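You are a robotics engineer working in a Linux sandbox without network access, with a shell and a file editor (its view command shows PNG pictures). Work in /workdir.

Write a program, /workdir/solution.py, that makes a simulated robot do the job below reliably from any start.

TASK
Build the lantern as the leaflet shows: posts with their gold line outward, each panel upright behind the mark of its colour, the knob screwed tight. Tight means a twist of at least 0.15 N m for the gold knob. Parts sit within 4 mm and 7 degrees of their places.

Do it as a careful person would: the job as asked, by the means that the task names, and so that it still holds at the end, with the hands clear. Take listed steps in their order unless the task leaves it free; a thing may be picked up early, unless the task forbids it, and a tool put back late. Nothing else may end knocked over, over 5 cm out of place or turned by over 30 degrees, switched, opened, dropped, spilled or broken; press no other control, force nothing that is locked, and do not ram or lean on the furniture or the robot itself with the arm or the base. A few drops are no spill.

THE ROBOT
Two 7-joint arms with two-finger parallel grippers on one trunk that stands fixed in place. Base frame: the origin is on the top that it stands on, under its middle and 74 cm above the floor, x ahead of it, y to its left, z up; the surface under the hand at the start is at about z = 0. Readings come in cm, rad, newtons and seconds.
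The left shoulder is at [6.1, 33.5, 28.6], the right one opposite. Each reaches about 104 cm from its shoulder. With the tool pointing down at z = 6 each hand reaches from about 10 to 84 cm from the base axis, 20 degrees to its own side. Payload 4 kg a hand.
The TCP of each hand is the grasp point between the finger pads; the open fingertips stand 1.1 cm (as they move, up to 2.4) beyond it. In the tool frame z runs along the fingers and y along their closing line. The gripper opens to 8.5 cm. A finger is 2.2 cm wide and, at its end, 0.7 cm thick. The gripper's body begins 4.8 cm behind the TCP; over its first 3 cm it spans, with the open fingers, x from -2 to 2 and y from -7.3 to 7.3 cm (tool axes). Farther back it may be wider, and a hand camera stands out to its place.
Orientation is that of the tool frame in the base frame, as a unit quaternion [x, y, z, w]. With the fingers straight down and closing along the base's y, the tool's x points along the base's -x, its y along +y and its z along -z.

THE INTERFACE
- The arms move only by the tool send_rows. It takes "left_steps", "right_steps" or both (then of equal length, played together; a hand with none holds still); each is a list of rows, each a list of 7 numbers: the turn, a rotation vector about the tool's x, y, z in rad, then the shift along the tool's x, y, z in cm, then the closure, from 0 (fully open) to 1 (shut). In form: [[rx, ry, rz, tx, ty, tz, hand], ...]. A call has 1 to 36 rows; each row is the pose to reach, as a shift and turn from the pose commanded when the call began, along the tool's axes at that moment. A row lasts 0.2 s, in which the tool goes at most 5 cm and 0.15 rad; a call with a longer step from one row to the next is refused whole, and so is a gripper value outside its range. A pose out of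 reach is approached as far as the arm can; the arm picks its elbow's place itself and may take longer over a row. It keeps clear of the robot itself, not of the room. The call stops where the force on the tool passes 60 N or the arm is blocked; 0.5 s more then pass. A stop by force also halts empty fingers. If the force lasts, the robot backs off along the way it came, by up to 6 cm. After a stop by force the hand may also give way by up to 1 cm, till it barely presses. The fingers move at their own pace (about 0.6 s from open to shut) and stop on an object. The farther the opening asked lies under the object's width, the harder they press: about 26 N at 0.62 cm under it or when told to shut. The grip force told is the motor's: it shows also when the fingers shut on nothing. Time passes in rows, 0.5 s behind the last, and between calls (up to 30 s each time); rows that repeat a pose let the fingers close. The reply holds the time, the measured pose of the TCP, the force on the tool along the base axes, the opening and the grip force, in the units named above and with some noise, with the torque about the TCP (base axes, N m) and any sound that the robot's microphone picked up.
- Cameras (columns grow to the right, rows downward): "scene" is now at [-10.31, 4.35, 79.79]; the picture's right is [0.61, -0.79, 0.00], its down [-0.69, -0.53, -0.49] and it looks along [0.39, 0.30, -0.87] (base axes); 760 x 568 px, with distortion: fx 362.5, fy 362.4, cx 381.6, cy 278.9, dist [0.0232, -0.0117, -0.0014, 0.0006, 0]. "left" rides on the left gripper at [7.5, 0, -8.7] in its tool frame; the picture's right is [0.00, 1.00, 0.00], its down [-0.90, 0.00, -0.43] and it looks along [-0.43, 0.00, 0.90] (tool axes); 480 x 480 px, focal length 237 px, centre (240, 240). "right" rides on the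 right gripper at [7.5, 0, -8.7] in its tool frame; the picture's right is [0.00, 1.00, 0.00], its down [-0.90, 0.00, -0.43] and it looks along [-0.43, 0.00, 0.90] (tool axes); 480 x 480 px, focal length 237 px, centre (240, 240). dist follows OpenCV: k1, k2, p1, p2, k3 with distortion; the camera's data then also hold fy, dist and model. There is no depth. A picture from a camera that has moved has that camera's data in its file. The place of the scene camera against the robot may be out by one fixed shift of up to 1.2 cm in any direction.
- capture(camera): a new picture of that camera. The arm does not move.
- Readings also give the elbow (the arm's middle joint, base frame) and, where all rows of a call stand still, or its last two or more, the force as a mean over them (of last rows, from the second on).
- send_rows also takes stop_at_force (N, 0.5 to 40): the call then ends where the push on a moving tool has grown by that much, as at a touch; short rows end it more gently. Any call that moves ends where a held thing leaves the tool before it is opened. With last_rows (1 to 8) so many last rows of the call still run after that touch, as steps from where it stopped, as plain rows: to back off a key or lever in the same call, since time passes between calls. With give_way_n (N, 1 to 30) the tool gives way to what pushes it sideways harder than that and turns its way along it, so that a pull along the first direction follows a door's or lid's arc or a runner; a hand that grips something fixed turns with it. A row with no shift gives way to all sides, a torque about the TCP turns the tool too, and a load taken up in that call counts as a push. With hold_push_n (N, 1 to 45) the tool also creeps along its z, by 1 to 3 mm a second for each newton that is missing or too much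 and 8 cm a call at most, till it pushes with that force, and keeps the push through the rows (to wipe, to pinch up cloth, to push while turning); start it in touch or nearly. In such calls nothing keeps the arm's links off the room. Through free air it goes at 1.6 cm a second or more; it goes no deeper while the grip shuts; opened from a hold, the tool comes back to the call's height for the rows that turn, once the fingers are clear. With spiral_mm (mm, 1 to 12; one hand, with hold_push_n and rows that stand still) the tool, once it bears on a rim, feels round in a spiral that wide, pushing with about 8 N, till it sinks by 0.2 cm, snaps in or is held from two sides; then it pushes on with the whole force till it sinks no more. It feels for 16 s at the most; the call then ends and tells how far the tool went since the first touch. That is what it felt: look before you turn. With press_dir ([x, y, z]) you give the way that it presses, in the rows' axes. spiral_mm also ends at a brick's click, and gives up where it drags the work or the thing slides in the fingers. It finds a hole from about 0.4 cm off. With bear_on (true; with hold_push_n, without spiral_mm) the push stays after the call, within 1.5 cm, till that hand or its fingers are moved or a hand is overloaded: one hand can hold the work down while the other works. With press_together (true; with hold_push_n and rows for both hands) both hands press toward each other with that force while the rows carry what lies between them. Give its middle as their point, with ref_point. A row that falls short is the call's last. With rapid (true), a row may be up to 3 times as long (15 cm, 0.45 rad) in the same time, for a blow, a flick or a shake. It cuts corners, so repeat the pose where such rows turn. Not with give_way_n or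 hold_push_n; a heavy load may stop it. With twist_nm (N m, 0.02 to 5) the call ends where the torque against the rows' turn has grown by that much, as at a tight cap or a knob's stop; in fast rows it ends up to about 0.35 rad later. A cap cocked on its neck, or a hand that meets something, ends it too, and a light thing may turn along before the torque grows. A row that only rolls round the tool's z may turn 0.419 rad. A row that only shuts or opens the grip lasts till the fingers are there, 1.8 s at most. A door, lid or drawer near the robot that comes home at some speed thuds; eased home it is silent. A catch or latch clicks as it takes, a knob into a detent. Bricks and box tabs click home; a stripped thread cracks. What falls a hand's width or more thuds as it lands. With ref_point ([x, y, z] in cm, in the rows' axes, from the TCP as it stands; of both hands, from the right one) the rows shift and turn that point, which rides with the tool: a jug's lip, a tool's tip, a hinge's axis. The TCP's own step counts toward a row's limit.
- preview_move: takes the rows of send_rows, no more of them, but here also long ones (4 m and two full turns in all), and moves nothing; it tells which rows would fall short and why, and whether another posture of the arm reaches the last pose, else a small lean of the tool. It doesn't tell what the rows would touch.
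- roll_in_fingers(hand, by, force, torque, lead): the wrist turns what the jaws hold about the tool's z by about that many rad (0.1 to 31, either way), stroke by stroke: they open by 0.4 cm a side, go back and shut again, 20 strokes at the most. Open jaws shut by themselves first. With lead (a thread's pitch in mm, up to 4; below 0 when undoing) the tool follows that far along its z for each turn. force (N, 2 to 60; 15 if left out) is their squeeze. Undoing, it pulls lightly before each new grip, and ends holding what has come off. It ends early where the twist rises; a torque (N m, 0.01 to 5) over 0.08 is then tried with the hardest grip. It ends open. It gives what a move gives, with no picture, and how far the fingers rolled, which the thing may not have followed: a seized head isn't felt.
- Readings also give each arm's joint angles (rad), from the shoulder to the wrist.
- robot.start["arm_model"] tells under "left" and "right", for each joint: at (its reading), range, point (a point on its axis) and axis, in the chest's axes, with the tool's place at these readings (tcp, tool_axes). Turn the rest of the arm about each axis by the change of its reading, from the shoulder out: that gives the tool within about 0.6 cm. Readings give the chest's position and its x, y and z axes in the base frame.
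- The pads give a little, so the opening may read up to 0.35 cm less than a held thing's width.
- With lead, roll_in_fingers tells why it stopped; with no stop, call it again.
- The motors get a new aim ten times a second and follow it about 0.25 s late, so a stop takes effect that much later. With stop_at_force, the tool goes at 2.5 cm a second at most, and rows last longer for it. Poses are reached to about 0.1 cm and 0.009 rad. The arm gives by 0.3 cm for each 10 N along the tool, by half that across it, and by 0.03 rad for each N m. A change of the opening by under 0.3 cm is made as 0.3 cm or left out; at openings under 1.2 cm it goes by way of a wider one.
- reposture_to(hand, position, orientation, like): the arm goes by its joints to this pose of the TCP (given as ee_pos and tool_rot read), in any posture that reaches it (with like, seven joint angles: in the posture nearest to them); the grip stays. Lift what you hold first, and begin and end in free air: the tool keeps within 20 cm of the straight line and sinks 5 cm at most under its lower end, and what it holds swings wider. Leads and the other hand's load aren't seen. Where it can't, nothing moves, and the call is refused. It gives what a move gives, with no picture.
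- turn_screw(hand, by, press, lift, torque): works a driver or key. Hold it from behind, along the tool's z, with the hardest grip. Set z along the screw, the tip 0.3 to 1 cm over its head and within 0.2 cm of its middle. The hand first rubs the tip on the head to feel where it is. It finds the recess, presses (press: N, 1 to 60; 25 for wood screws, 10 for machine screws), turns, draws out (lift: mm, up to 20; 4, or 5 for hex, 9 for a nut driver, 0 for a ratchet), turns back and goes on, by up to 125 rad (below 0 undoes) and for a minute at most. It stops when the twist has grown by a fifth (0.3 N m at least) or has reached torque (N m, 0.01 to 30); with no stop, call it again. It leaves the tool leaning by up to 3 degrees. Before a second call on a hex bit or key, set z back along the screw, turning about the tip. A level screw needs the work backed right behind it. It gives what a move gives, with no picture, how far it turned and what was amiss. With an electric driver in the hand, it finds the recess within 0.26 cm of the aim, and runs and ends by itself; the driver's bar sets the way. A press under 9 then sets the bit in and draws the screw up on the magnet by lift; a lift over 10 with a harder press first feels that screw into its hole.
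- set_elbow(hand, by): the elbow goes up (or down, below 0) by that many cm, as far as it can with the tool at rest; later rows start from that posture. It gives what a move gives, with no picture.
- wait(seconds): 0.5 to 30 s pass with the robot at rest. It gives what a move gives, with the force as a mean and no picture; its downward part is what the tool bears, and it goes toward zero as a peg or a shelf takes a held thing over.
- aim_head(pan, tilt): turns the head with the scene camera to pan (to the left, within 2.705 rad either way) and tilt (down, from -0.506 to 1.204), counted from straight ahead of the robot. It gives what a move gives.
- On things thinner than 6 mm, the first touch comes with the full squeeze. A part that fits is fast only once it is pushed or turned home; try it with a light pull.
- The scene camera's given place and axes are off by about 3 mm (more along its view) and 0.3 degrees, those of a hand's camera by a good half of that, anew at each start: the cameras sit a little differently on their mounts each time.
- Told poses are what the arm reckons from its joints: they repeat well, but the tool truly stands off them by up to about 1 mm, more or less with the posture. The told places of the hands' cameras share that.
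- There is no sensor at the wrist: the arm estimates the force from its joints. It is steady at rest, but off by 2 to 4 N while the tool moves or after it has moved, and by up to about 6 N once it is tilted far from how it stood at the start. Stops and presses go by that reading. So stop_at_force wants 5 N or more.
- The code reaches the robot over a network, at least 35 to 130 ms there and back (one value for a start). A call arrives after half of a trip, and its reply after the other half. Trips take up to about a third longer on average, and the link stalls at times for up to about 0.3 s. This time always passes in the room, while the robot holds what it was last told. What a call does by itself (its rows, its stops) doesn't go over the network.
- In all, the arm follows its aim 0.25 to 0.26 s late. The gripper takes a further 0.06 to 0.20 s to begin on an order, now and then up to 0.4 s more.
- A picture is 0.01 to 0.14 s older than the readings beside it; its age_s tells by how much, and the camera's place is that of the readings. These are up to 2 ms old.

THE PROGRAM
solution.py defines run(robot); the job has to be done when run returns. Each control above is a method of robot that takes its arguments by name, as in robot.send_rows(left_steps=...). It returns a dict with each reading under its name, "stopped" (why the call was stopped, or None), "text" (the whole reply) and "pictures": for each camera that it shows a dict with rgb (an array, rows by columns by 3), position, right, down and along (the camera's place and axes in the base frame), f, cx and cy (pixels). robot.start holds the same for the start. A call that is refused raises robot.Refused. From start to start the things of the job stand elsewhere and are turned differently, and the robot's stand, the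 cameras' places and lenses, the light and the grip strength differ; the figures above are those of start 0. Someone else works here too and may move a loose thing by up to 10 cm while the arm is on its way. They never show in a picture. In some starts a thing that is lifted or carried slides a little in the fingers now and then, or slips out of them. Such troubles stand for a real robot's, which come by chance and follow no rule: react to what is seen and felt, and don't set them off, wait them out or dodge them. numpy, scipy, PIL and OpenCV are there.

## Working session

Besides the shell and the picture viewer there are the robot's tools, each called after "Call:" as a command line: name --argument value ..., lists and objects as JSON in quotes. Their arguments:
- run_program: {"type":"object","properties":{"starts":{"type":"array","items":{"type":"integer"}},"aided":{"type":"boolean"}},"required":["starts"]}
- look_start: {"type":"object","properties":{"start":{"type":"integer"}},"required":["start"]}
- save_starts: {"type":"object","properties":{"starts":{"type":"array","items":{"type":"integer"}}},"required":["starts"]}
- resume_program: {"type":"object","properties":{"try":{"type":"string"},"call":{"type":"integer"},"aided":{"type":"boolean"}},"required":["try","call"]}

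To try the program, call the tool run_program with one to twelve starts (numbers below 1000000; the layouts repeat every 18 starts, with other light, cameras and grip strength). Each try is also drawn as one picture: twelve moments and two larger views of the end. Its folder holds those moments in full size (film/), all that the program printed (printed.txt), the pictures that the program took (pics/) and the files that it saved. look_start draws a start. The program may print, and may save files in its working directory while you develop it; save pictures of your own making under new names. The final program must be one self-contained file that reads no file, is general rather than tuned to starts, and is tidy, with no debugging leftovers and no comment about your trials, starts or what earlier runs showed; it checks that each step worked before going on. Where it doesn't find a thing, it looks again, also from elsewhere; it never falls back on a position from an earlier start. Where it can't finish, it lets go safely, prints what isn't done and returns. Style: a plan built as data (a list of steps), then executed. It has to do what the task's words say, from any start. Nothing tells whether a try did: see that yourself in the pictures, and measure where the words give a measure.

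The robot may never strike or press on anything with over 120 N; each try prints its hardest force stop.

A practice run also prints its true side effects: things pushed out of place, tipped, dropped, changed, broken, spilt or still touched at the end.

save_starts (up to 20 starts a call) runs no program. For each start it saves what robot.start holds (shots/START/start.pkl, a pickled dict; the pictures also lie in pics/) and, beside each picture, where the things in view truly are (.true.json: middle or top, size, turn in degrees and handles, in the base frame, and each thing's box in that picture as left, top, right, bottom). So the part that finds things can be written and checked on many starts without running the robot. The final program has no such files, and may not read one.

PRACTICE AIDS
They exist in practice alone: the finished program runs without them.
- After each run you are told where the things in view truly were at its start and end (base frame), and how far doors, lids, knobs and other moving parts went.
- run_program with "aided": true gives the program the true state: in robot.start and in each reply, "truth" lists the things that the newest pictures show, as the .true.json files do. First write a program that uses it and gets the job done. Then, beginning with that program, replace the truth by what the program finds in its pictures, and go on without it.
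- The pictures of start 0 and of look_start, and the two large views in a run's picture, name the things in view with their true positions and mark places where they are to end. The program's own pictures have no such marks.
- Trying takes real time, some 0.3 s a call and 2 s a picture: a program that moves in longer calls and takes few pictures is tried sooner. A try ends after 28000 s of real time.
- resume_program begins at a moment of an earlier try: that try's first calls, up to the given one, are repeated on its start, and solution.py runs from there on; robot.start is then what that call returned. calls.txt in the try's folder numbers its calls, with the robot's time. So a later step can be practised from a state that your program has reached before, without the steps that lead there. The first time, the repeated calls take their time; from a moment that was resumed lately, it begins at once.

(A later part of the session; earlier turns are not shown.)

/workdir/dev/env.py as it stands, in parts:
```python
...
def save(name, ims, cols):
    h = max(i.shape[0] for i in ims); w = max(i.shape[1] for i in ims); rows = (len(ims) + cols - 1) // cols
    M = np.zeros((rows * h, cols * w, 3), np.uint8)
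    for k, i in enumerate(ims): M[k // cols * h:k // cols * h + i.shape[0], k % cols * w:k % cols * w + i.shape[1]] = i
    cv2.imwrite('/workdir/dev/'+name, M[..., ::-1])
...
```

Call:
run_program --starts '[185,186,187,188,189,190]'

```text
start 185: the program ran to its end; ended at 1659 s after 707 calls; force stops 0; side effects: none; picture: runs/051_start185/film.png
truly, at the start (base frame, cm): lantern foot middle [62.1, 51.7, 9.9], turned -39.0 degrees; lantern lamp middle [49.8, 62.7, 2.4], turned -144.0 degrees; lantern post middle [61.0, 84.0, 7.6], turned 134.0 degrees; red lantern panel middle [30.9, 53.4, 6.0], turned -158.0 degrees; lantern post middle [57.1, 80.2, 7.6], turned 134.0 degrees; cream lantern panel middle [23.1, 50.3, 6.0], turned -158.0 degrees; lantern post middle [53.1, 76.4, 7.6], turned 134.0 degrees; red lantern panel middle [32.4, 49.6, 6.0], turned -158.0 degrees; cream lantern panel middle [24.5, 46.5, 6.0], turned -158.0 degrees; lantern post middle [60.5, 76.6, 7.6], turned 134.0 degrees; red lantern panel middle [33.8, 45.9, 6.0], turned -158.0 degrees; lantern post middle [56.6, 72.8, 7.6], turned 134.0 degrees; cream lantern panel middle [26.0, 42.8, 6.0], turned -158.0 degrees; lantern crown middle [73.6, 71.4, 1.4], turned -127.0 degrees; lantern roof middle [40.9, 31.2, 2.3], turned 47.0 degrees; gold knob middle [45.0, 56.7, 1.3], turned 6.0 degrees
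truly, at the end (base frame, cm): lantern foot middle [62.1, 51.7, 9.9], turned -39.0 degrees; lantern post middle [56.6, 56.2, 7.4], turned 141.0 degrees; cream lantern panel middle [56.0, 52.7, 7.4], turned -100.0 degrees; lantern post middle [61.0, 44.7, 7.4], turned -100.0 degrees; red lantern panel middle [58.1, 46.9, 7.4], turned 141.0 degrees; lantern post middle [55.5, 49.2, 7.4], turned -160.0 degrees; lantern crown middle [62.2, 51.7, 14.4], turned -99.0 degrees; lantern roof middle [62.1, 51.7, 16.8], turned 80.0 degrees; gold knob middle [62.1, 51.7, 20.7], turned 140.0 degrees; lantern leaflet middle [79.5, 36.1, 13.3], turned -132.0 degrees; post holder middle [58.7, 78.5, 1.1], turned -136.0 degrees
screw the knob tight: the fingers did not close on the knob as expected
The lantern is built.

start 186: the program ran to its end; ended at 1548 s after 651 calls; force stops 0; side effects: none; picture: runs/051_start186/film.png
truly, at the start (base frame, cm): lantern foot middle [53.4, 48.0, 9.9], turned 1.0 degrees; lantern lamp middle [37.7, 60.4, 2.4], turned -148.0 degrees; lantern post middle [58.9, 84.7, 7.6], turned 122.0 degrees; red lantern panel middle [24.7, 48.7, 6.0], turned -142.0 degrees; lantern post middle [54.2, 81.8, 7.6], turned 122.0 degrees; cream lantern panel middle [18.0, 43.5, 6.0], turned -142.0 degrees; lantern post middle [49.6, 78.8, 7.6], turned 122.0 degrees; red lantern panel middle [27.1, 45.5, 6.0], turned -142.0 degrees; lantern post middle [61.6, 80.5, 7.6], turned 122.0 degrees; cream lantern panel middle [20.5, 40.4, 6.0], turned -142.0 degrees; lantern post middle [56.9, 77.5, 7.6], turned 122.0 degrees; red lantern panel middle [29.6, 42.3, 6.0], turned -142.0 degrees; lantern post middle [52.2, 74.6, 7.6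], turned 122.0 degrees; cream lantern panel middle [22.9, 37.2, 6.0], turned -142.0 degrees; lantern crown middle [76.4, 64.5, 1.4], turned -131.0 degrees; lantern roof middle [37.7, 22.1, 2.3], turned 43.0 degrees
truly, at the end (base frame, cm): lantern foot middle [53.4, 48.1, 9.9], turned 1.0 degrees; red lantern panel middle [53.5, 41.9, 7.4], turned 1.0 degrees; lantern post middle [46.4, 48.0, 7.4], turned -178.0 degrees; lantern post middle [57.1, 42.1, 7.4], turned -59.0 degrees; red lantern panel middle [48.0, 51.2, 7.4], turned -119.0 degrees; lantern post middle [50.0, 41.9, 7.4], turned -120.0 degrees; lantern post middle [49.8, 54.2, 7.4], turned 121.0 degrees; cream lantern panel middle [48.1, 44.9, 7.4], turned -59.0 degrees; lantern crown middle [53.5, 48.1, 14.4], turned -119.0 degrees; lantern roof middle [53.5, 48.1, 16.8], turned 61.0 degrees; gold knob middle [53.4, 48.1, 20.7], turned 169.0 degrees; lantern leaflet middle [75.6, 32.8, 13.3], turned -141.0 degrees; lantern carton middle [43.7, -4.8, 6.0], turned -132.0 degrees; panel holder middle [23.9, 42.8, 1.1], turned -142.0 degrees
put on the crown: the fingers did not close on the crown as expected
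The lantern is built.

start 187: the program ran to its end; ended at 1477 s after 631 calls; force stops 0; side effects: none; picture: runs/051_start187/film.png
truly, at the start (base frame, cm): lantern foot middle [55.2, 49.8, 9.9], turned 70.0 degrees; lantern lamp middle [67.4, 87.1, 2.4], turned 173.0 degrees; lantern post middle [61.3, 82.3, 7.6], turned 136.0 degrees; red lantern panel middle [27.2, 57.8, 6.0], turned -136.0 degrees; lantern post middle [57.5, 78.4, 7.6], turned 136.0 degrees; cream lantern panel middle [21.2, 52.0, 6.0], turned -136.0 degrees; lantern post middle [53.7, 74.5, 7.6], turned 136.0 degrees; red lantern panel middle [30.0, 55.0, 6.0], turned -136.0 degrees; lantern post middle [64.9, 78.8, 7.6], turned 136.0 degrees; cream lantern panel middle [24.0, 49.1, 6.0], turned -136.0 degrees; lantern post middle [61.1, 74.9, 7.6], turned 136.0 degrees; red lantern panel middle [32.8, 52.1, 6.0], turned -136.0 degrees; lantern post middle [57.2, 71.0, 7.6], turned 136.0 degrees; cream lantern panel middle [26.8, 46.2, 6.0], turned -136.0 degrees; lantern crown middle [74.1, 67.4, 1.4], turned -126.0 degrees; lantern roof middle [34.1, 28.4, 2.3], turned -53.0 degrees
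truly, at the end (base frame, cm): lantern foot middle [55.2, 49.8, 9.9], turned 69.0 degrees; lantern post middle [50.7, 55.2, 7.4], turned 130.0 degrees; cream lantern panel middle [49.3, 52.0, 7.4], turned -110.0 degrees; lantern post middle [48.2, 48.6, 7.4], turned -170.0 degrees; lantern post middle [59.6, 44.4, 7.4], turned -52.0 degrees; red lantern panel middle [50.3, 45.9, 7.4], turned -51.0 degrees; lantern post middle [52.7, 43.2, 7.4], turned -111.0 degrees; cream lantern panel middle [56.2, 43.7, 7.4], turned 10.0 degrees; lantern crown middle [55.2, 49.8, 14.4], turned -110.0 degrees; lantern roof middle [55.2, 49.7, 16.8], turned 69.0 degrees; gold knob middle [55.2, 49.8, 20.7], turned -55.0 degrees; lantern leaflet middle [78.9, 40.9, 13.3], turned -133.0 degrees; post holder middle [59.2, 76.7, 1.1], turned -134.0 degrees; panel holder middle [27.1, 51.9, 1.1], turned -136.0 degrees
The lantern is built.

start 188: the program ran to its end; ended at 1432 s after 605 calls; force stops 0; side effects: none; picture: runs/051_start188/film.png
truly, at the start (base frame, cm): lantern foot middle [53.3, 53.6, 9.9], turned -46.0 degrees; lantern lamp middle [40.7, 66.3, 2.4], turned 84.0 degrees; lantern post middle [53.3, 82.3, 7.6], turned 143.0 degrees; red lantern panel middle [27.6, 53.9, 6.0], turned -145.0 degrees; lantern post middle [50.0, 77.9, 7.6], turned 143.0 degrees; cream lantern panel middle [20.7, 49.2, 6.0], turned -145.0 degrees; lantern post middle [46.7, 73.5, 7.6], turned 143.0 degrees; red lantern panel middle [29.9, 50.7, 6.0], turned -145.0 degrees; lantern post middle [57.3, 79.3, 7.6], turned 143.0 degrees; cream lantern panel middle [23.0, 45.9, 6.0], turned -145.0 degrees; lantern post middle [54.0, 74.9, 7.6], turned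 143.0 degrees; red lantern panel middle [32.2, 47.4, 6.0], turned -145.0 degrees; lantern post middle [50.7, 70.5, 7.6], turned 143.0 degrees; cream lantern panel middle [25.3, 42.6, 6.0], turned -145.0 degrees; lantern crown middle [80.5, 62.6, 1.4], turned -44.0 degrees; lantern roof middle [36.3, 27.0, 2.3], turned -46.0 degrees
truly, at the end (base frame, cm): lantern foot middle [53.4, 53.6, 9.9], turned -46.0 degrees; lantern post middle [48.5, 58.7, 7.4], turned 134.0 degrees; lantern post middle [46.5, 51.9, 7.4], turned -166.0 degrees; red lantern panel middle [48.8, 49.3, 7.4], turned -46.0 degrees; cream lantern panel middle [47.3, 55.3, 7.4], turned -106.0 degrees; lantern post middle [58.3, 48.6, 7.4], turned -46.0 degrees; lantern post middle [51.4, 46.8, 7.4], turned -105.0 degrees; cream lantern panel middle [54.9, 47.6, 7.4], turned 14.0 degrees; lantern crown middle [53.4, 53.6, 14.4], turned 14.0 degrees; lantern roof middle [53.3, 53.7, 16.8], turned 14.0 degrees; gold knob middle [53.4, 53.6, 20.7], turned -71.0 degrees; post holder middle [51.8, 76.4, 1.1], turned -127.0 degrees; lantern leaflet middle [69.4, 25.6, 13.3], turned -136.0 degrees; lantern carton middle [43.7, -4.8, 6.0], turned -132.0 degrees; panel holder middle [26.5, 48.1, 1.1], turned -145.0 degrees
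The lantern is built.

start 189: the program ran to its end; ended at 1883 s after 771 calls; force stops 0; side effects: none; picture: runs/051_start189/film.png
truly, at the start (base frame, cm): lantern foot middle [68.6, 61.6, 9.9], turned -23.0 degrees; lantern lamp middle [55.3, 48.0, 2.4], turned 17.0 degrees; lantern post middle [58.6, 85.4, 7.6], turned 143.0 degrees; red lantern panel middle [27.3, 53.1, 6.0], turned -97.0 degrees; lantern post middle [55.3, 80.9, 7.6], turned 143.0 degrees; cream lantern panel middle [26.3, 44.8, 6.0], turned -97.0 degrees; lantern post middle [52.0, 76.5, 7.6], turned 143.0 degrees; red lantern panel middle [31.3, 52.6, 6.0], turned -97.0 degrees; lantern post middle [62.6, 82.4, 7.6], turned 143.0 degrees; cream lantern panel middle [30.3, 44.3, 6.0], turned -97.0 degrees; lantern post middle [59.3, 78.0, 7.6], turned 143.0 degrees; red lantern panel middle [35.3, 52.1, 6.0], turned -97.0 degrees; lantern post middle [56.0, 73.6, 7.6], turned 143.0 degrees; cream lantern panel middle [34.2, 43.8, 6.0], turned -97.0 degrees; lantern crown middle [82.7, 85.0, 1.4], turned 16.0 degrees; lantern roof middle [42.6, 26.4, 2.3], turned 30.0 degrees
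truly, at the end (base frame, cm): lantern foot middle [59.9, 53.1, 9.9], turned -23.0 degrees; red lantern panel middle [57.4, 47.4, 7.4], turned 157.0 degrees; lantern post middle [54.3, 48.9, 7.4], turned -144.0 degrees; lantern post middle [53.5, 55.9, 7.4], turned 157.0 degrees; lantern post middle [60.8, 46.0, 7.4], turned -83.0 degrees; cream lantern panel middle [53.7, 52.3, 7.4], turned -83.0 degrees; lantern crown middle [60.0, 53.1, 14.4], turned 97.0 degrees; lantern roof middle [60.0, 53.1, 16.8], turned 37.0 degrees; gold knob middle [59.9, 53.1, 20.7], turned -33.0 degrees; lantern leaflet middle [84.7, 41.4, 13.3], turned -131.0 degrees; post holder middle [57.1, 79.6, 1.1], turned -127.0 degrees; panel holder middle [30.9, 48.4, 1.1], turned -97.0 degrees
set post 1: the part slipped out of the fingers
screw the knob tight: the fingers did not close on the knob as expected
The lantern is built.

start 190: the program ran to its end; ended at 1553 s after 646 calls; force stops 0; side effects: none; picture: runs/051_start190/film.png
truly, at the start (base frame, cm): lantern foot middle [52.1, 47.8, 9.9], turned 65.0 degrees; lantern lamp middle [40.5, 63.9, 2.4], turned -148.0 degrees; lantern post middle [57.3, 80.8, 7.6], turned 134.0 degrees; red lantern panel middle [20.1, 47.7, 6.0], turned -125.0 degrees; lantern post middle [53.3, 77.0, 7.6], turned 134.0 degrees; lantern post middle [49.3, 73.2, 7.6], turned 134.0 degrees; red lantern panel middle [23.4, 45.4, 6.0], turned -125.0 degrees; lantern post middle [60.7, 77.1, 7.6], turned 134.0 degrees; cream lantern panel middle [18.6, 38.5, 6.0], turned -125.0 degrees; lantern post middle [56.7, 73.3, 7.6], turned 134.0 degrees; red lantern panel middle [26.7, 43.1, 6.0], turned -125.0 degrees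; lantern post middle [52.7, 69.5, 7.6], turned 134.0 degrees; cream lantern panel middle [21.9, 36.2, 6.0], turned -125.0 degrees; lantern crown middle [71.7, 63.4, 1.4], turned -168.0 degrees; lantern roof middle [36.9, 28.0, 2.3], turned 145.0 degrees; gold knob middle [34.4, 53.3, 1.3], turned 112.0 degrees
truly, at the end (base frame, cm): lantern foot middle [52.1, 47.8, 9.9], turned 65.0 degrees; lantern post middle [56.2, 42.0, 7.4], turned -55.0 degrees; lantern post middle [49.2, 41.4, 7.4], turned -115.0 degrees; cream lantern panel middle [52.7, 41.6, 7.4], turned -175.0 degrees; lantern post middle [45.1, 47.2, 7.4], turned -176.0 degrees; cream lantern panel middle [46.5, 50.4, 7.4], turned 65.0 degrees; red lantern panel middle [47.1, 44.2, 7.4], turned -55.0 degrees; lantern post middle [48.1, 53.6, 7.4], turned 125.0 degrees; lantern crown middle [52.2, 47.8, 14.4], turned 125.0 degrees; lantern roof middle [52.1, 47.9, 16.8], turned 65.0 degrees; gold knob middle [52.1, 47.8, 20.7], turned 127.0 degrees; lantern leaflet middle [68.6, 25.9, 13.3], turned -134.0 degrees; lantern carton middle [40.2, -8.3, 6.0], turned -132.0 degrees; post holder middle [54.9, 75.2, 1.1], turned -137.0 degrees
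The lantern is built.
```

View /workdir/runs/051_start189/film.png

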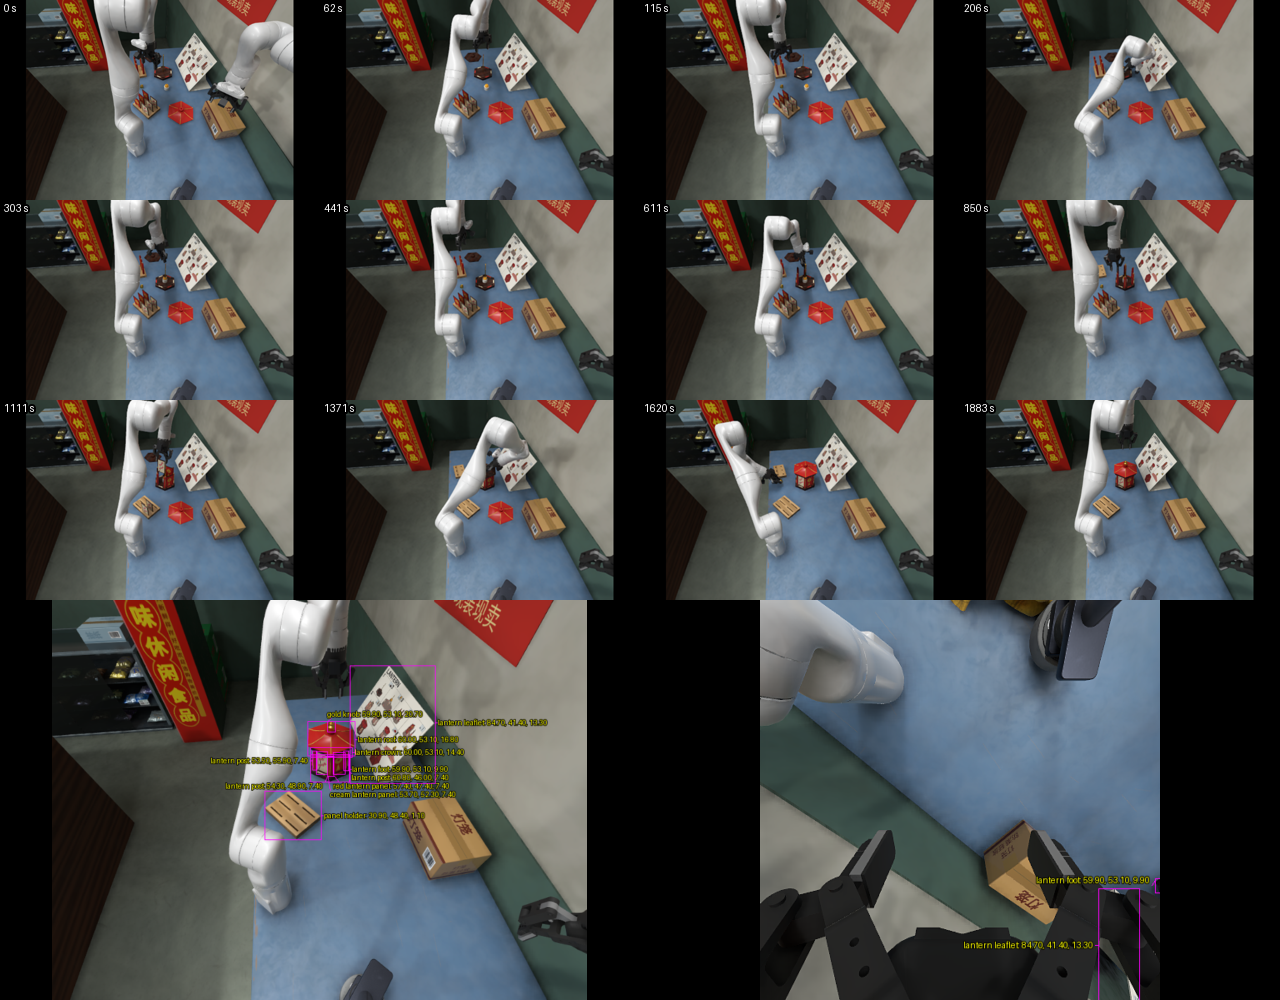

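```bash
cd /workdir; cat runs/051_start189/printed.txt; grep -n "foot" src/g_build.py | head -80; ls runs/051_start189
```

```text
set post 1: the part slipped out of the fingers
screw the knob tight: the fingers did not close on the knob as expected
The lantern is built.
197:            stands.append(([turns(spot, 1 if part.kind == "foot" else 12) for spot in spots], None, ON_TO_TOP))
296:        foot, descent = self.the("foot"), fitting.descent
297:        parts = [part for part in self.all(fitting.kind) if part.holder is not foot and part.colour == fitting.colour]
298:        taken = [inv(foot.pose) @ part.pose for part in foot.load if part.kind == fitting.kind]
303:            places = [[shift(z=descent.fall) @ foot.pose @ pose for pose in poses] for poses in seats]
316:                goal = inv(foot.pose) @ moves[0].goal
318:                if self.foot_has_moved():
319:                    self.travel(shift(z=descent.drop) @ foot.pose @ goal @ moves[0].grasp)
320:                    self.foot_has_moved()
321:                self.lower(foot.pose @ goal, descent)
322:                return shift(z=-descent.fall) @ foot.pose @ goal
325:    def foot_has_moved(self):
326:        """Looks past the held part at the foot; as that hides much, a small change is only partly believed."""
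327:        foot = self.the("foot")
328:        self.locate(foot, self.close_views([foot]))
329:        change = unscrew(inv(self.foot_pose) @ foot.pose)
331:        self.foot_pose = self.foot_pose @ screw(change * (1 if clear else 0.2))
332:        foot.move_to(self.foot_pose)
382:            foot = self.the("foot")
383:            seats = [foot.pose @ poses[0] for fitting in FITTINGS if fitting.kind == load.part.kind
387:            self.lose(load.part, [(load.home, load.holder)] + [(seat, foot) for seat in under])
400:    def position_foot(self):
401:        """Moves the foot by its rod if it stands too near the arm or too far from it to build on."""
402:        foot = self.the("foot")
403:        if not 25 < norm(foot.place[:2] - self.chain.base) < 62:
405:            if not self.set_aside(foot, lambda: True, (27, 60)):
406:                raise NoWay("there is no room for the foot")
407:            self.read_foot()
411:        foot = self.the("foot")
412:        while sum(part.kind == fitting.kind and part.colour == fitting.colour for part in foot.load) < number:
415:            self.let_go(seat, foot)
420:        foot, knob = self.the("foot"), self.the("knob")
421:        if knob.holder is foot:
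429:            self.hand_over(seat, foot)
439:        knob.move_to(foot.pose @ shift(z=KNOB_SEAT))
450:# Seats are in the foot's frame. A panel is let go while the fingers at its edges are still above the posts.
465:    Step("read the foot's marks", Builder.read_foot),
469:    Step("have the foot within easy reach", Builder.position_foot),
calls.txt
film
film.png
pics
printed.txt
solution.py
```

```bash
cd /workdir; sed -n 395,500p src/g_build.py; for s in 185 186 187 188 189 190; do echo == $s; grep -n "roll_in" runs/051_start$s/calls.txt | cut -c1-260 | tail -4; done; ls runs/051_start185/film; ls runs/051_start185/pics | tail -4
```

```text
        if self.things:
            self.look_again()

    # ---- steps

    def position_foot(self):
        """Moves the foot by its rod if it stands too near the arm or too far from it to build on."""
        foot = self.the("foot")
        if not 25 < norm(foot.place[:2] - self.chain.base) < 62:
            self.look_again()
            if not self.set_aside(foot, lambda: True, (27, 60)):
                raise NoWay("there is no room for the foot")
            self.read_foot()

    def assemble(self, fitting, number=1):
        """Sees to it that so many parts of a kind sit in their seats."""
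        foot = self.the("foot")
        while sum(part.kind == fitting.kind and part.colour == fitting.colour for part in foot.load) < number:
            seat = self.bring(fitting)
            part = self.load.part
            self.let_go(seat, foot)
            self.check_seated(part)

    def screw_knob(self, fitting):
        """Starts the knob on the rod's thread, runs it down, turns it tight and tries that it holds."""
        foot, knob = self.the("foot"), self.the("knob")
        if knob.holder is foot:
            moves = self.moves([knob], [[knob.pose]], HANDLING["knob"], 1)
            if not (moves and self.approach(moves[0])):
                raise Trouble("the knob can't be reached")
            move = moves[0]
        else:
            seat = self.bring(fitting)
            move = self.load.move
            self.hand_over(seat, foot)
        if not any(self.roll(knob, 4 * np.pi, SNUG_NM) for _ in range(6)):
            self.back_out()
            self.check_seated(knob)
            raise Trouble("the knob turns without getting tight")
        for _ in range(3):
            self.turn_home(move)
            if tight := self.roll(knob, 0.3, TIGHT_NM):
                break
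        self.back_out()
        knob.move_to(foot.pose @ shift(z=KNOB_SEAT))
        self.check_seated(knob)
        if not tight:
            raise Trouble("the knob is not tight yet")

    def withdraw(self):
        self.arm.go(shift(z=max(0, 34 - self.arm.aim[2, 3])) @ self.arm.aim)


# ---------------------------------------------------------------- the plan

# Seats are in the foot's frame. A panel is let go while the fingers at its edges are still above the posts.
LAMP = Fitting("lamp", None, [turns(shift(z=FOOT_TOP), 18)], Descent(20, ROD_TOP - FOOT_TOP, 1.5))
POST = Fitting("post", None, [[corner @ shift(z=FOOT_TOP - TENON)] for corner in CORNERS], Descent(5, TENON, 0.7))
RED_PANEL = Fitting("panel", "red", [turns(side @ shift(6.235, 0, FOOT_TOP) @ spin(Z, np.pi / 2), 2) for side in SIDES],
                    Descent(10, 8.2, 3.0, 4.0))
CREAM_PANEL = RED_PANEL._replace(colour="cream")
CROWN = Fitting("crown", None, [turns(shift(z=CROWN_SEAT), 6)], Descent(9.5, ROD_TOP - CROWN_SEAT, 0.4))
ROOF = Fitting("roof", None, [turns(shift(z=ROOF_SEAT), 6)], Descent(7.5, ROD_TOP - ROOF_SEAT, 0.6))
KNOB = Fitting("knob", None, [turns(shift(z=ROD_TOP), 12)], ON_TO_TOP)
FITTINGS = [LAMP, POST, RED_PANEL, CROWN, ROOF, KNOB]

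Step = namedtuple("Step", "name action arguments", defaults=[()])
PLAN = [
    Step("park the right arm", Builder.park_idle_arm),
    Step("find the parts", Builder.survey),
    Step("read the foot's marks", Builder.read_foot),
    Step("read the posts' gold lines", Builder.read_posts),
    Step("read the panels' colours", Builder.read_panels),
    Step("put the lamp over the rod", Builder.assemble, [LAMP]),
    Step("have the foot within easy reach", Builder.position_foot),
    *(Step(f"set post {n}", Builder.assemble, [POST, n]) for n in range(1, 7)),
    *(Step(f"slide in red panel {n}", Builder.assemble, [RED_PANEL, n]) for n in range(1, 4)),
    *(Step(f"slide in cream panel {n}", Builder.assemble, [CREAM_PANEL, n]) for n in range(1, 4)),
    Step("put on the crown", Builder.assemble, [CROWN]),
    Step("put on the roof", Builder.assemble, [ROOF]),
    Step("screw the knob tight", Builder.screw_knob, [KNOB]),
    Step("take the hand clear", Builder.withdraw),
]
TRIES = 9


def carry_out(builder, step):
    """Does one step, getting over its troubles; tells whether it worked."""
    for attempt in range(TRIES):
        try:
            if attempt:
                builder.recover()
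            step.action(builder, *step.arguments)
            builder.variety = 0
            return True
        except (Trouble, LookupError, ValueError) as trouble:
            print(f"{step.name}: {trouble}")
    return False


def run(robot):
    builder = Builder(robot)
    for index, step in enumerate(PLAN):
        if not carry_out(builder, step):
            with suppress(Trouble):
                builder.free_hand()
== 185
692:692 1512.6 s roll_in_fingers
693:693 1571.2 s roll_in_fingers
694:694 1626.3 s roll_in_fingers
700:700 1651.0 s roll_in_fingers
== 186
637:637 1399.5 s roll_in_fingers
638:638 1458.7 s roll_in_fingers
639:639 1514.0 s roll_in_fingers
645:645 1539.9 s roll_in_fingers
== 187
613:613 1364.0 s roll_in_fingers
614:614 1428.1 s roll_in_fingers
620:620 1448.0 s roll_in_fingers
625:625 1470.3 s roll_in_fingers
== 188
591:591 1286.7 s roll_in_fingers
592:592 1345.5 s roll_in_fingers
593:593 1399.8 s roll_in_fingers
599:599 1425.4 s roll_in_fingers
== 189
756:756 1728.5 s roll_in_fingers
757:757 1786.6 s roll_in_fingers
758:758 1849.1 s roll_in_fingers
764:764 1874.3 s roll_in_fingers
== 190
631:631 1406.2 s roll_in_fingers
632:632 1465.0 s roll_in_fingers
633:633 1519.7 s roll_in_fingers
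639:639 1545.4 s roll_in_fingers
00_0s.png
01_60s.png
02_111s.png
03_169s.png
04_251s.png
05_349s.png
06_559s.png
07_766s.png
08_998s.png
09_1176s.png
10_1393s.png
11_1659s.png
760_left.json
760_left.png
762_left.json
762_left.png
```

```bash
cd /workdir; python - <<'E'
from PIL import Image
import glob
ims=[]
for s in (185,186,187,188,189,190):
    im=Image.open(f'runs/051_start{s}/film.png')
    fs=sorted(glob.glob(f'runs/051_start{s}/film/*'))
    print(s, im.size, fs[-1], Image.open(fs[-1]).size)
E
```

```text
185 (1280, 1000) runs/051_start185/film/11_1659s.png (640, 400)
186 (1280, 1000) runs/051_start186/film/11_1548s.png (640, 400)
187 (1280, 1000) runs/051_start187/film/11_1477s.png (640, 400)
188 (1280, 1000) runs/051_start188/film/11_1432s.png (640, 400)
189 (1280, 1000) runs/051_start189/film/11_1883s.png (640, 400)
190 (1280, 1000) runs/051_start190/film/11_1553s.png (640, 400)
```

```bash
cd /workdir; python - <<'E'
from PIL import Image, ImageDraw
import glob
out=Image.new('RGB',(4*400,3*400))
runs=sorted(glob.glob('runs/050_start*'))+sorted(glob.glob('runs/051_start*'))
for i,r in enumerate(runs):
    f=sorted(glob.glob(r+'/film/*'))[-1]
    im=Image.open(f).convert('RGB').crop((220,60,440,280)).resize((400,400),Image.LANCZOS)
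    ImageDraw.Draw(im).text((5,5),r.split('start')[1],fill='yellow')
    out.paste(im,((i%4)*400,(i//4)*400))
out.save('dev/ends051.png')
E
grep -n "def roll" -A22 src/g_build.py; grep -n "TIGHT_NM\|SNUG_NM" src/*.py | head -4
```

```text
337:    def roll(self, knob, by, torque):
338-        """Rolls the knob down its thread; tells whether it has met that torque."""
339-        met = self.arm.call("roll_in_fingers", None, hand=self.arm.side,
340-                            by=by, force=15, lead=THREAD_PITCH_MM, torque=torque)
341-        self.arm.closure = 1 - self.arm.opening / OPEN
342-        sunk = self.arm.reply["fingers rolled"] / (2 * np.pi) * THREAD_PITCH_MM / 10
343-        knob.move_to(shift(z=max(KNOB_SEAT - knob.place[2], -sunk)) @ knob.pose)
344-        return met
345-
346-    def turn_home(self, move):
347-        """Gives the knob its last turn, bearing down on it so that the lantern stays put."""
348-        self.arm.grip(move.handling.opening)
349-        if self.arm.angles[6] > 0:
350-            self.arm.go(self.arm.aim @ spin(Z, -1.5))
351-        self.pinch(move)
352-        self.arm.rows([self.arm.aim @ spin(Z, LAST_TURN * part) for part in ramp(np.arange(24), 5, 20)], hold_push_n=9)
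353-        self.arm.grip(move.handling.opening)
354-
355-    # ---- getting over troubles
356-
357-    def put_back(self):
358-        """Takes the held part back to where it came from."""
359-        load = self.load
src/g_build.py:14:THREAD_PITCH_MM, SNUG_NM, TIGHT_NM, LAST_TURN = 1.0, 0.12, 0.2, 0.7
src/g_build.py:430:        if not any(self.roll(knob, 4 * np.pi, SNUG_NM) for _ in range(6)):
src/g_build.py:436:            if tight := self.roll(knob, 0.3, TIGHT_NM):
```

View /workdir/dev/ends051.png

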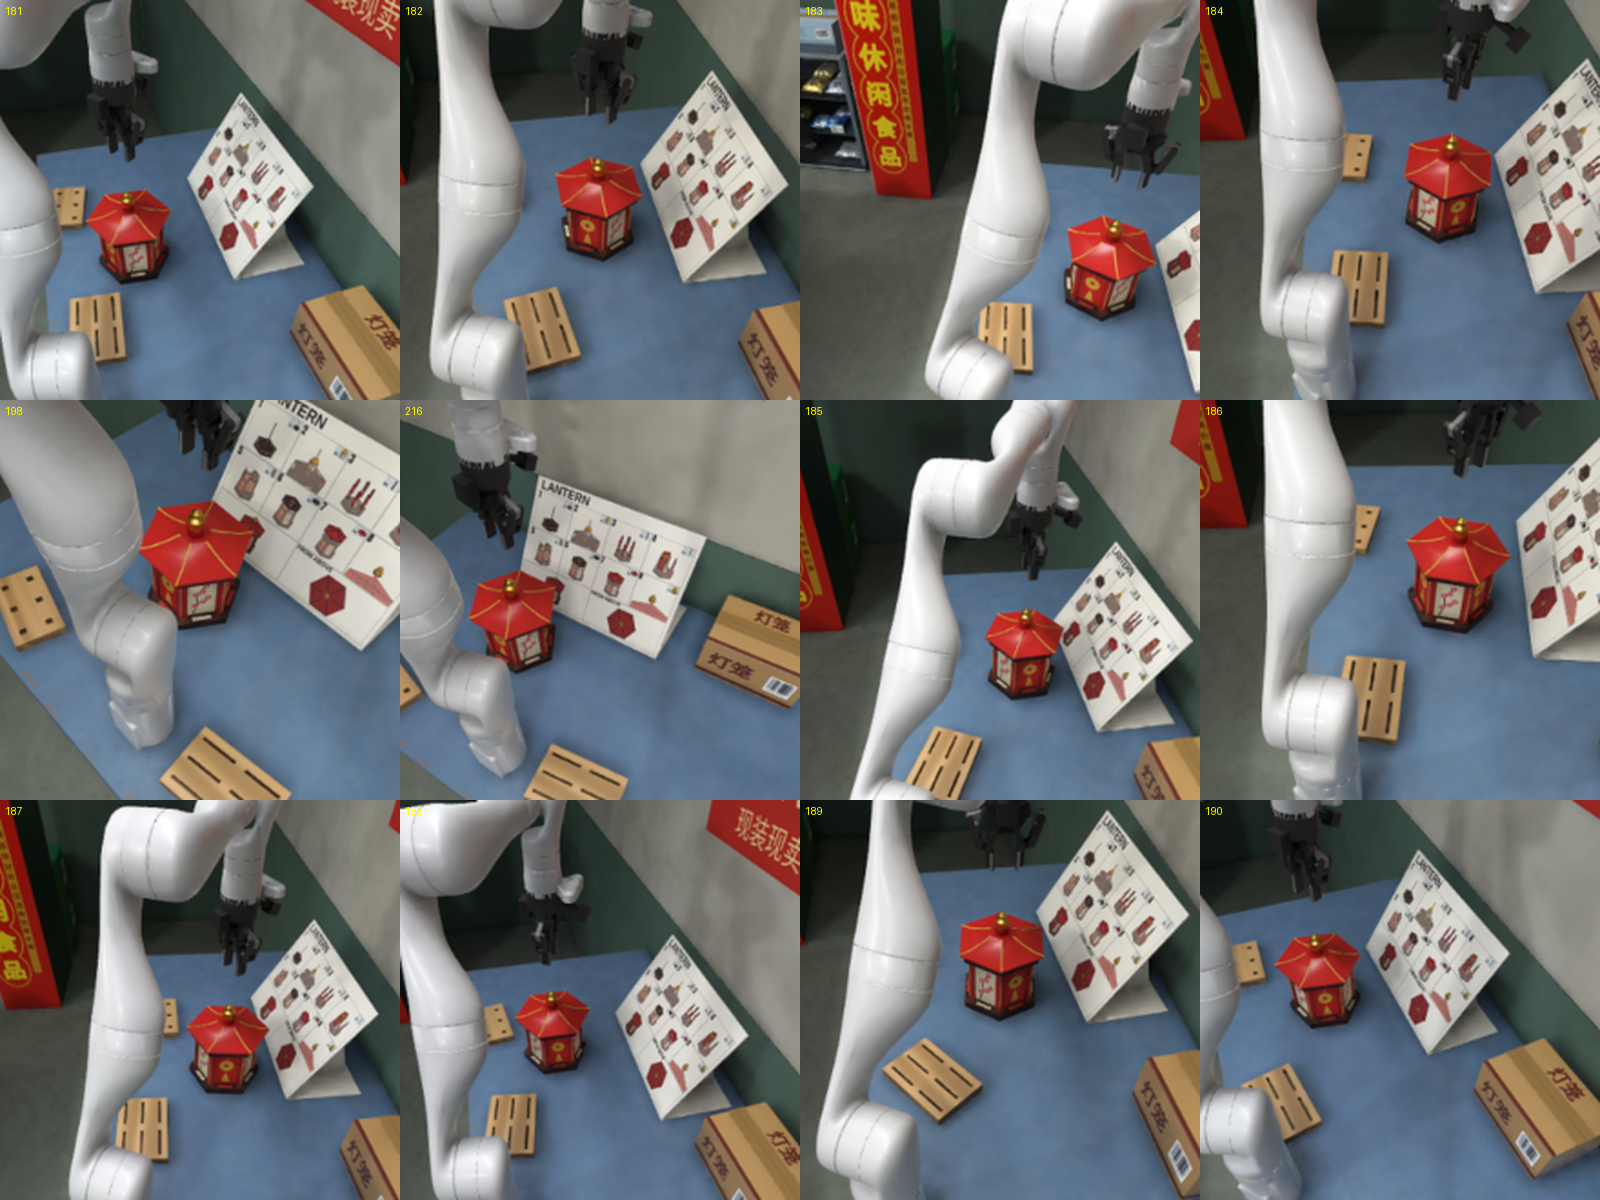

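```bash
cd /workdir; cat dev/caps.py; for s in 185 189; do echo == $s; tail -n 110 runs/051_start$s/calls.txt | awk '{printf "%s:%s:%s  ", $1,$2,$4} END{print ""}' | sed 's/send_rows/R/g; s/capture/C/g'; done; grep -n "def pinch" -A22 src/g_build.py; grep -n "def approach" -A45 src/g_build.py
```

```text
import json,glob,re,sys
import numpy as np
run,lo,hi=sys.argv[1],float(sys.argv[2]),float(sys.argv[3])
calls={}
for l in open(f'/workdir/runs/{run}/calls.txt'):
    m=re.match(r'(\d+) ([\d.]+) s (\w+)',l)
    if m: calls[int(m[1])]=(float(m[2]),m[3])
caps=[(n,t) for n,(t,c) in calls.items() if c=='capture']
pics=sorted(glob.glob(f'/workdir/runs/{run}/pics/*_left.json'),key=lambda p:int(p.split('/')[-1].split('_')[0]))[1:]
out=[]
for (n,t),p in zip(caps,pics):
    d=json.load(open(p))
    if lo<t<hi: out.append('%s(#%d t%.0f %s)'%(p.split('/')[-1].split('_')[0],n,t,','.join('%.0f'%x for x in d['position'])))
print(' '.join(out))
== 185
597:1279.8:reposture_to  598:1279.9:C  599:1282.2:reposture_to  600:1282.3:C  601:1285.0:reposture_to  602:1285.0:C  603:1287.2:reposture_to  604:1287.2:C  605:1289.9:reposture_to  606:1290.0:C  607:1292.8:reposture_to  608:1292.8:C  609:1295.8:reposture_to  610:1295.9:C  611:1319.9:reposture_to  612:1323.0:reposture_to  613:1326.0:reposture_to  614:1327.3:reposture_to  615:1329.1:R  616:1329.1:C  617:1330.8:R  618:1330.8:C  619:1332.3:R  620:1339.3:R  621:1341.0:R  622:1342.4:R  623:1343.3:R  624:1345.5:reposture_to  625:1345.6:C  626:1346.8:R  627:1349.9:R  628:1351.8:R  629:1353.4:R  630:1354.9:R  631:1355.0:C  632:1356.7:R  633:1356.7:C  634:1358.2:R  635:1365.8:reposture_to  636:1369.1:reposture_to  637:1372.3:reposture_to  638:1375.7:reposture_to  639:1377.0:reposture_to  640:1378.5:R  641:1378.6:C  642:1380.1:R  643:1380.2:C  644:1381.7:R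  645:1385.3:R  646:1387.0:R  647:1388.4:R  648:1389.3:R  649:1393.1:reposture_to  650:1395.3:reposture_to  651:1397.6:reposture_to  652:1401.7:reposture_to  653:1401.8:C  654:1403.5:R  655:1403.5:C  656:1405.0:R  657:1406.0:R  658:1409.1:R  659:1410.7:R  660:1412.2:R  661:1413.8:R  662:1413.8:C  663:1415.4:R  664:1415.5:C  665:1416.9:R  666:1418.1:reposture_to  667:1420.8:reposture_to  668:1422.2:R  669:1422.2:C  670:1423.9:R  671:1424.0:C  672:1425.4:R  673:1432.0:R  674:1433.6:R  675:1435.1:R  676:1436.3:R  677:1438.7:reposture_to  678:1444.1:reposture_to  679:1444.1:C  680:1446.0:R  681:1446.0:C  682:1447.7:R  683:1449.3:R  684:1449.3:C  685:1451.0:R  686:1454.8:C  687:1457.1:R  688:1457.1:C  689:1459.2:R  690:1460.2:R  691:1463.7:R  692:1512.6:roll_in_fingers  693:1571.2:roll_in_fingers  694:1626.3:roll_in_fingers  695:1627.8:R  696:1631.2:R  697:1632.9:R  698:1638.3:R  699:1640.3:R  700:1651.0:roll_in_fingers  701:1652.5:R  702:1652.6:C  703:1654.4:R  704:1654.4:C  705:1655.9:R  706:1658.6:R  
== 189
661:1475.8:R  662:1477.6:R  663:1479.3:R  664:1480.9:R  665:1483.7:R  666:1485.4:R  667:1490.2:reposture_to  668:1495.0:reposture_to  669:1495.1:C  670:1496.8:reposture_to  671:1496.9:C  672:1499.6:reposture_to  673:1499.7:C  674:1501.8:reposture_to  675:1501.9:C  676:1504.6:reposture_to  677:1504.6:C  678:1507.5:reposture_to  679:1507.5:C  680:1510.5:reposture_to  681:1510.5:C  682:1536.4:reposture_to  683:1541.3:reposture_to  684:1543.1:R  685:1543.2:C  686:1544.8:R  687:1544.8:C  688:1546.3:R  689:1549.9:R  690:1551.5:R  691:1552.8:R  692:1553.8:R  693:1561.2:reposture_to  694:1561.3:C  695:1562.6:R  696:1565.8:R  697:1567.4:R  698:1568.9:R  699:1570.5:R  700:1570.6:C  701:1572.2:R  702:1572.2:C  703:1573.7:R  704:1592.1:reposture_to  705:1593.2:reposture_to  706:1594.5:R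  707:1594.6:C  708:1596.2:R  709:1596.2:C  710:1597.9:R  711:1604.8:R  712:1606.5:R  713:1607.9:R  714:1608.9:R  715:1614.5:reposture_to  716:1619.9:reposture_to  717:1620.0:C  718:1622.9:R  719:1623.0:C  720:1625.6:R  721:1626.6:R  722:1629.9:R  723:1631.4:R  724:1633.0:R  725:1634.5:R  726:1634.6:C  727:1636.3:R  728:1636.4:C  729:1637.9:R  730:1641.3:reposture_to  731:1642.4:reposture_to  732:1643.7:R  733:1643.8:C  734:1645.4:R  735:1645.5:C  736:1647.0:R  737:1652.5:R  738:1654.2:R  739:1655.8:R  740:1657.0:R  741:1659.2:reposture_to  742:1661.8:reposture_to  743:1661.8:C  744:1663.8:R  745:1663.9:C  746:1665.6:R  747:1667.1:R  748:1667.2:C  749:1668.9:R  750:1672.0:C  751:1673.9:R  752:1674.0:C  753:1675.7:R  754:1676.7:R  755:1679.9:R  756:1728.5:roll_in_fingers  757:1786.6:roll_in_fingers  758:1849.1:roll_in_fingers  759:1850.7:R  760:1854.0:R  761:1855.6:R  762:1861.0:R  763:1862.9:R  764:1874.3:roll_in_fingers  765:1875.9:R  766:1876.0:C  767:1877.6:R  768:1877.7:C  769:1879.1:R  770:1882.9:R  
60:    def pinch(self, move):
61-        self.arm.grip(0)
62-        width = move.handling.width
63-        if not max(width - 0.8, width / 2) < self.arm.width < width + 0.3:
64-            self.arm.grip(move.handling.opening)
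65-            raise Trouble(f"the fingers did not close on the {move.part.kind} as expected")
66-
67-    def take(self, move, drop):
68-        """Grips a part, lifts it and brings it over its goal."""
69-        part = move.part
70-        self.pinch(move)
71-        along_pads = unscrew(inv(self.arm.pose) @ part.pose @ move.grasp) * (1, 0, 1, 0, 1, 0)
72-        held = screw(along_pads) @ inv(move.grasp)
73-        if move.handling.lying:
74-            across = moved(held, part.shape.solid.corners)[:, 1]
75-            held = shift(y=-(across.min() + across.max()) / 2) @ held
76-        self.load = Load(part, held, move, part.pose, part.holder)
77-        self.arm.held = self.arm.width
78-        part.put_on(None)
79-        part.haunts.clear()
80-        self.way_out = self.arm.aim[:3, 3] + move.handling.rise * Z
81-        up = part.pose[:3, 2] if tilt(part.pose) < LEANING else Z
82-        self.arm.go(shift(*up * min(2.5, move.handling.rise / 2)) @ self.arm.aim, step=0.7)
44:    def approach(self, move):
45-        """Brings the open fingers round a part; gives up if it is no longer where the grip was planned for."""
46-        part, planned = move.part, move.part.pose
47-        ready = planned @ move.grasp @ shift(z=-BACK_OFF)
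48-        self.travel(ready, self.chain.reach(ready, move.pick_angles))
49-        self.arm.grip(move.handling.opening)
50-        self.look_at(part)
51-        if part.shape.repeat == 0 and tilt(part.pose) < 0.1:
52-            part.move_to(shift(*part.place) @ spin(Z, heading(planned)))
53-        change = unscrew(inv(planned) @ part.pose)
54-        if norm(change[:3]) > 0.8 or norm(change[3:]) > 0.1:
55-            return False
56-        self.way_out = ready[:3, 3]
57-        self.arm.go(part.pose @ move.grasp, step=1.0, stop_at_force=15)
58-        return True
59-
60-    def pinch(self, move):
61-        self.arm.grip(0)
62-        width = move.handling.width
63-        if not max(width - 0.8, width / 2) < self.arm.width < width + 0.3:
64-            self.arm.grip(move.handling.opening)
65-            raise Trouble(f"the fingers did not close on the {move.part.kind} as expected")
66-
67-    def take(self, move, drop):
68-        """Grips a part, lifts it and brings it over its goal."""
69-        part = move.part
70-        self.pinch(move)
71-        along_pads = unscrew(inv(self.arm.pose) @ part.pose @ move.grasp) * (1, 0, 1, 0, 1, 0)
72-        held = screw(along_pads) @ inv(move.grasp)
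73-        if move.handling.lying:
74-            across = moved(held, part.shape.solid.corners)[:, 1]
75-            held = shift(y=-(across.min() + across.max()) / 2) @ held
76-        self.load = Load(part, held, move, part.pose, part.holder)
77-        self.arm.held = self.arm.width
78-        part.put_on(None)
79-        part.haunts.clear()
80-        self.way_out = self.arm.aim[:3, 3] + move.handling.rise * Z
81-        up = part.pose[:3, 2] if tilt(part.pose) < LEANING else Z
82-        self.arm.go(shift(*up * min(2.5, move.handling.rise / 2)) @ self.arm.aim, step=0.7)
83-        self.back_out()
84-        above = shift(z=drop) @ move.goal @ move.grasp
85-        self.travel(above, self.chain.reach(above, move.place_angles))
86-
87-    def back_out(self):
88-        """Leaves a tight place by the way that the hand came."""
89-        place, self.way_out = self.way_out, None
```

```bash
cd /workdir; python dev/caps.py 051_start185 1320 1460; python dev/caps.py 051_start189 1535 1680;  echo; awk '$2>1050 && $2<1260 {printf "%s:%s:%s  ", $1,$2,$4} END{print ""}' runs/051_start186/calls.txt | sed 's/send_rows/R/g; s/capture/C/g; s/reposture_to/P/g'; python dev/caps.py 051_start186 1050 1260; python dev/caps.py 051_start189 290 480; cat dev/mont.py
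```

```text
670(#616 t1329 50,71,17) 672(#618 t1331 44,71,17) 679(#625 t1346 45,75,10) 685(#631 t1355 43,79,12) 687(#633 t1357 37,79,12) 695(#641 t1379 43,56,19) 697(#643 t1380 37,56,19) 709(#653 t1402 33,75,6) 711(#655 t1404 27,75,7) 718(#662 t1414 30,78,9) 720(#664 t1416 30,72,9) 725(#669 t1422 48,70,18) 727(#671 t1424 48,64,19) 735(#679 t1444 59,59,34) 737(#681 t1446 53,65,34) 740(#684 t1449 65,65,34) 742(#686 t1455 59,59,34) 744(#688 t1457 44,59,34)
740(#685 t1543 46,63,19) 742(#687 t1545 46,57,19) 749(#694 t1561 36,68,15) 755(#700 t1571 36,68,18) 757(#702 t1572 35,62,19) 762(#707 t1595 36,68,19) 764(#709 t1596 36,74,19) 774(#717 t1620 36,75,7) 776(#719 t1623 21,60,12) 783(#726 t1635 32,78,9) 785(#728 t1636 32,72,9) 790(#733 t1644 51,73,18) 792(#735 t1646 45,73,19) 800(#743 t1662 63,60,34) 802(#745 t1664 69,66,34) 805(#748 t1667 57,66,34) 807(#750 t1672 63,60,34) 809(#752 t1674 63,54,39)

509:1050.2:P  510:1050.2:C  511:1052.4:P  512:1052.4:C  513:1055.1:P  514:1055.2:C  515:1058.0:P  516:1058.0:C  517:1061.0:P  518:1061.0:C  519:1083.2:P  520:1088.8:P  521:1091.0:P  522:1092.8:R  523:1092.8:C  524:1094.5:R  525:1094.6:C  526:1096.2:R  527:1100.6:R  528:1102.3:R  529:1103.7:R  530:1104.8:R  531:1107.3:P  532:1109.9:P  533:1109.9:C  534:1112.4:R  535:1112.4:C  536:1114.7:R  537:1116.8:R  538:1116.9:C  539:1119.2:R  540:1122.1:C  541:1124.8:R  542:1124.9:C  543:1127.2:R  544:1128.2:R  545:1135.9:R  546:1143.7:R  547:1145.7:R  548:1147.2:R  549:1148.8:R  550:1150.3:R  551:1150.4:C  552:1152.1:R  553:1152.2:C  554:1153.7:R  555:1158.5:P  556:1165.0:P  557:1166.6:R  558:1166.6:C  559:1168.2:R  560:1168.3:C  561:1169.7:R  562:1173.4:R  563:1175.1:R  564:1176.5:R  565:1177.4:R  566:1180.2:P  567:1182.6:P  568:1182.6:C  569:1185.6:R  570:1185.7:C  571:1188.3:R  572:1190.5:R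  573:1190.5:C  574:1192.8:R  575:1193.3:C  576:1195.8:R  577:1195.9:C  578:1198.2:R  579:1199.2:R  580:1206.9:R  581:1213.3:R  582:1215.0:R  583:1216.6:R  584:1218.2:R  585:1218.2:C  586:1219.9:R  587:1220.0:C  588:1221.4:R  589:1231.9:P  590:1233.3:P  591:1234.7:R  592:1234.7:C  593:1236.5:R  594:1236.5:C  595:1238.0:R  596:1244.3:R  597:1246.0:R  598:1247.4:R  599:1248.3:R  600:1259.1:P  601:1259.2:C  
560(#510 t1050 18,56,46) 562(#512 t1052 28,47,46) 564(#514 t1055 27,44,51) 566(#516 t1058 29,26,51) 568(#518 t1061 15,18,51) 573(#523 t1093 75,70,20) 575(#525 t1095 69,70,21) 584(#533 t1110 59,48,36) 586(#535 t1112 53,63,36) 589(#538 t1117 53,33,36) 591(#540 t1122 59,48,36) 593(#542 t1125 44,54,36) 602(#551 t1150 58,48,34) 604(#553 t1152 52,48,34) 610(#558 t1167 35,19,23) 612(#560 t1168 35,26,23) 620(#568 t1183 51,44,38) 622(#570 t1186 36,59,43) 625(#573 t1190 45,59,38) 627(#575 t1193 51,44,38) 629(#577 t1196 51,59,38) 637(#585 t1218 52,45,37) 639(#587 t1220 58,45,37) 645(#592 t1235 27,73,9) 647(#594 t1236 27,79,8) 654(#601 t1259 35,61,17)
128(#103 t290 51,57,28) 134(#109 t300 49,58,31) 136(#111 t302 43,58,31) 140(#114 t305 53,56,36) 142(#116 t311 63,60,36) 144(#118 t316 67,50,36) 147(#120 t322 57,46,36) 149(#122 t324 57,46,45) 151(#124 t334 63,60,45) 155(#127 t341 55,80,30) 157(#129 t343 61,74,30) 160(#132 t347 61,86,30) 171(#142 t374 -2,55,51) 173(#144 t376 13,56,51) 176(#146 t379 18,56,46) 178(#148 t381 28,47,46) 180(#150 t384 27,44,51) 182(#152 t386 29,26,51) 184(#154 t390 15,18,51) 188(#157 t417 63,80,43) 190(#159 t423 41,86,39) 192(#161 t427 38,72,39) 195(#163 t441 57,63,39) 198(#166 t451 53,81,30) 200(#168 t454 59,75,30) 203(#171 t457 59,87,35) 212(#179 t473 56,61,28) 214(#181 t475 50,61,28) 216(#183 t477 56,61,28) 218(#185 t478 50,61,28)
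import sys, cv2, numpy as np
out=sys.argv[1]; cols=int(sys.argv[2]); sc=float(sys.argv[3]); fs=sys.argv[4:]
ims=[cv2.resize(cv2.imread(f),None,fx=sc,fy=sc,interpolation=cv2.INTER_CUBIC if sc>1 else cv2.INTER_AREA) for f in fs]
h=max(i.shape[0] for i in ims); w=max(i.shape[1] for i in ims)
rows=(len(ims)+cols-1)//cols
M=np.zeros((rows*h,cols*w,3),np.uint8)
for k,(i,f) in enumerate(zip(ims,fs)):
    cv2.putText(i,f[-30:],(3,12),cv2.FONT_HERSHEY_SIMPLEX,0.4,(0,255,255),1)
    M[k//cols*h:k//cols*h+i.shape[0],k%cols*w:k%cols*w+i.shape[1]]=i
cv2.imwrite(out,M)
```

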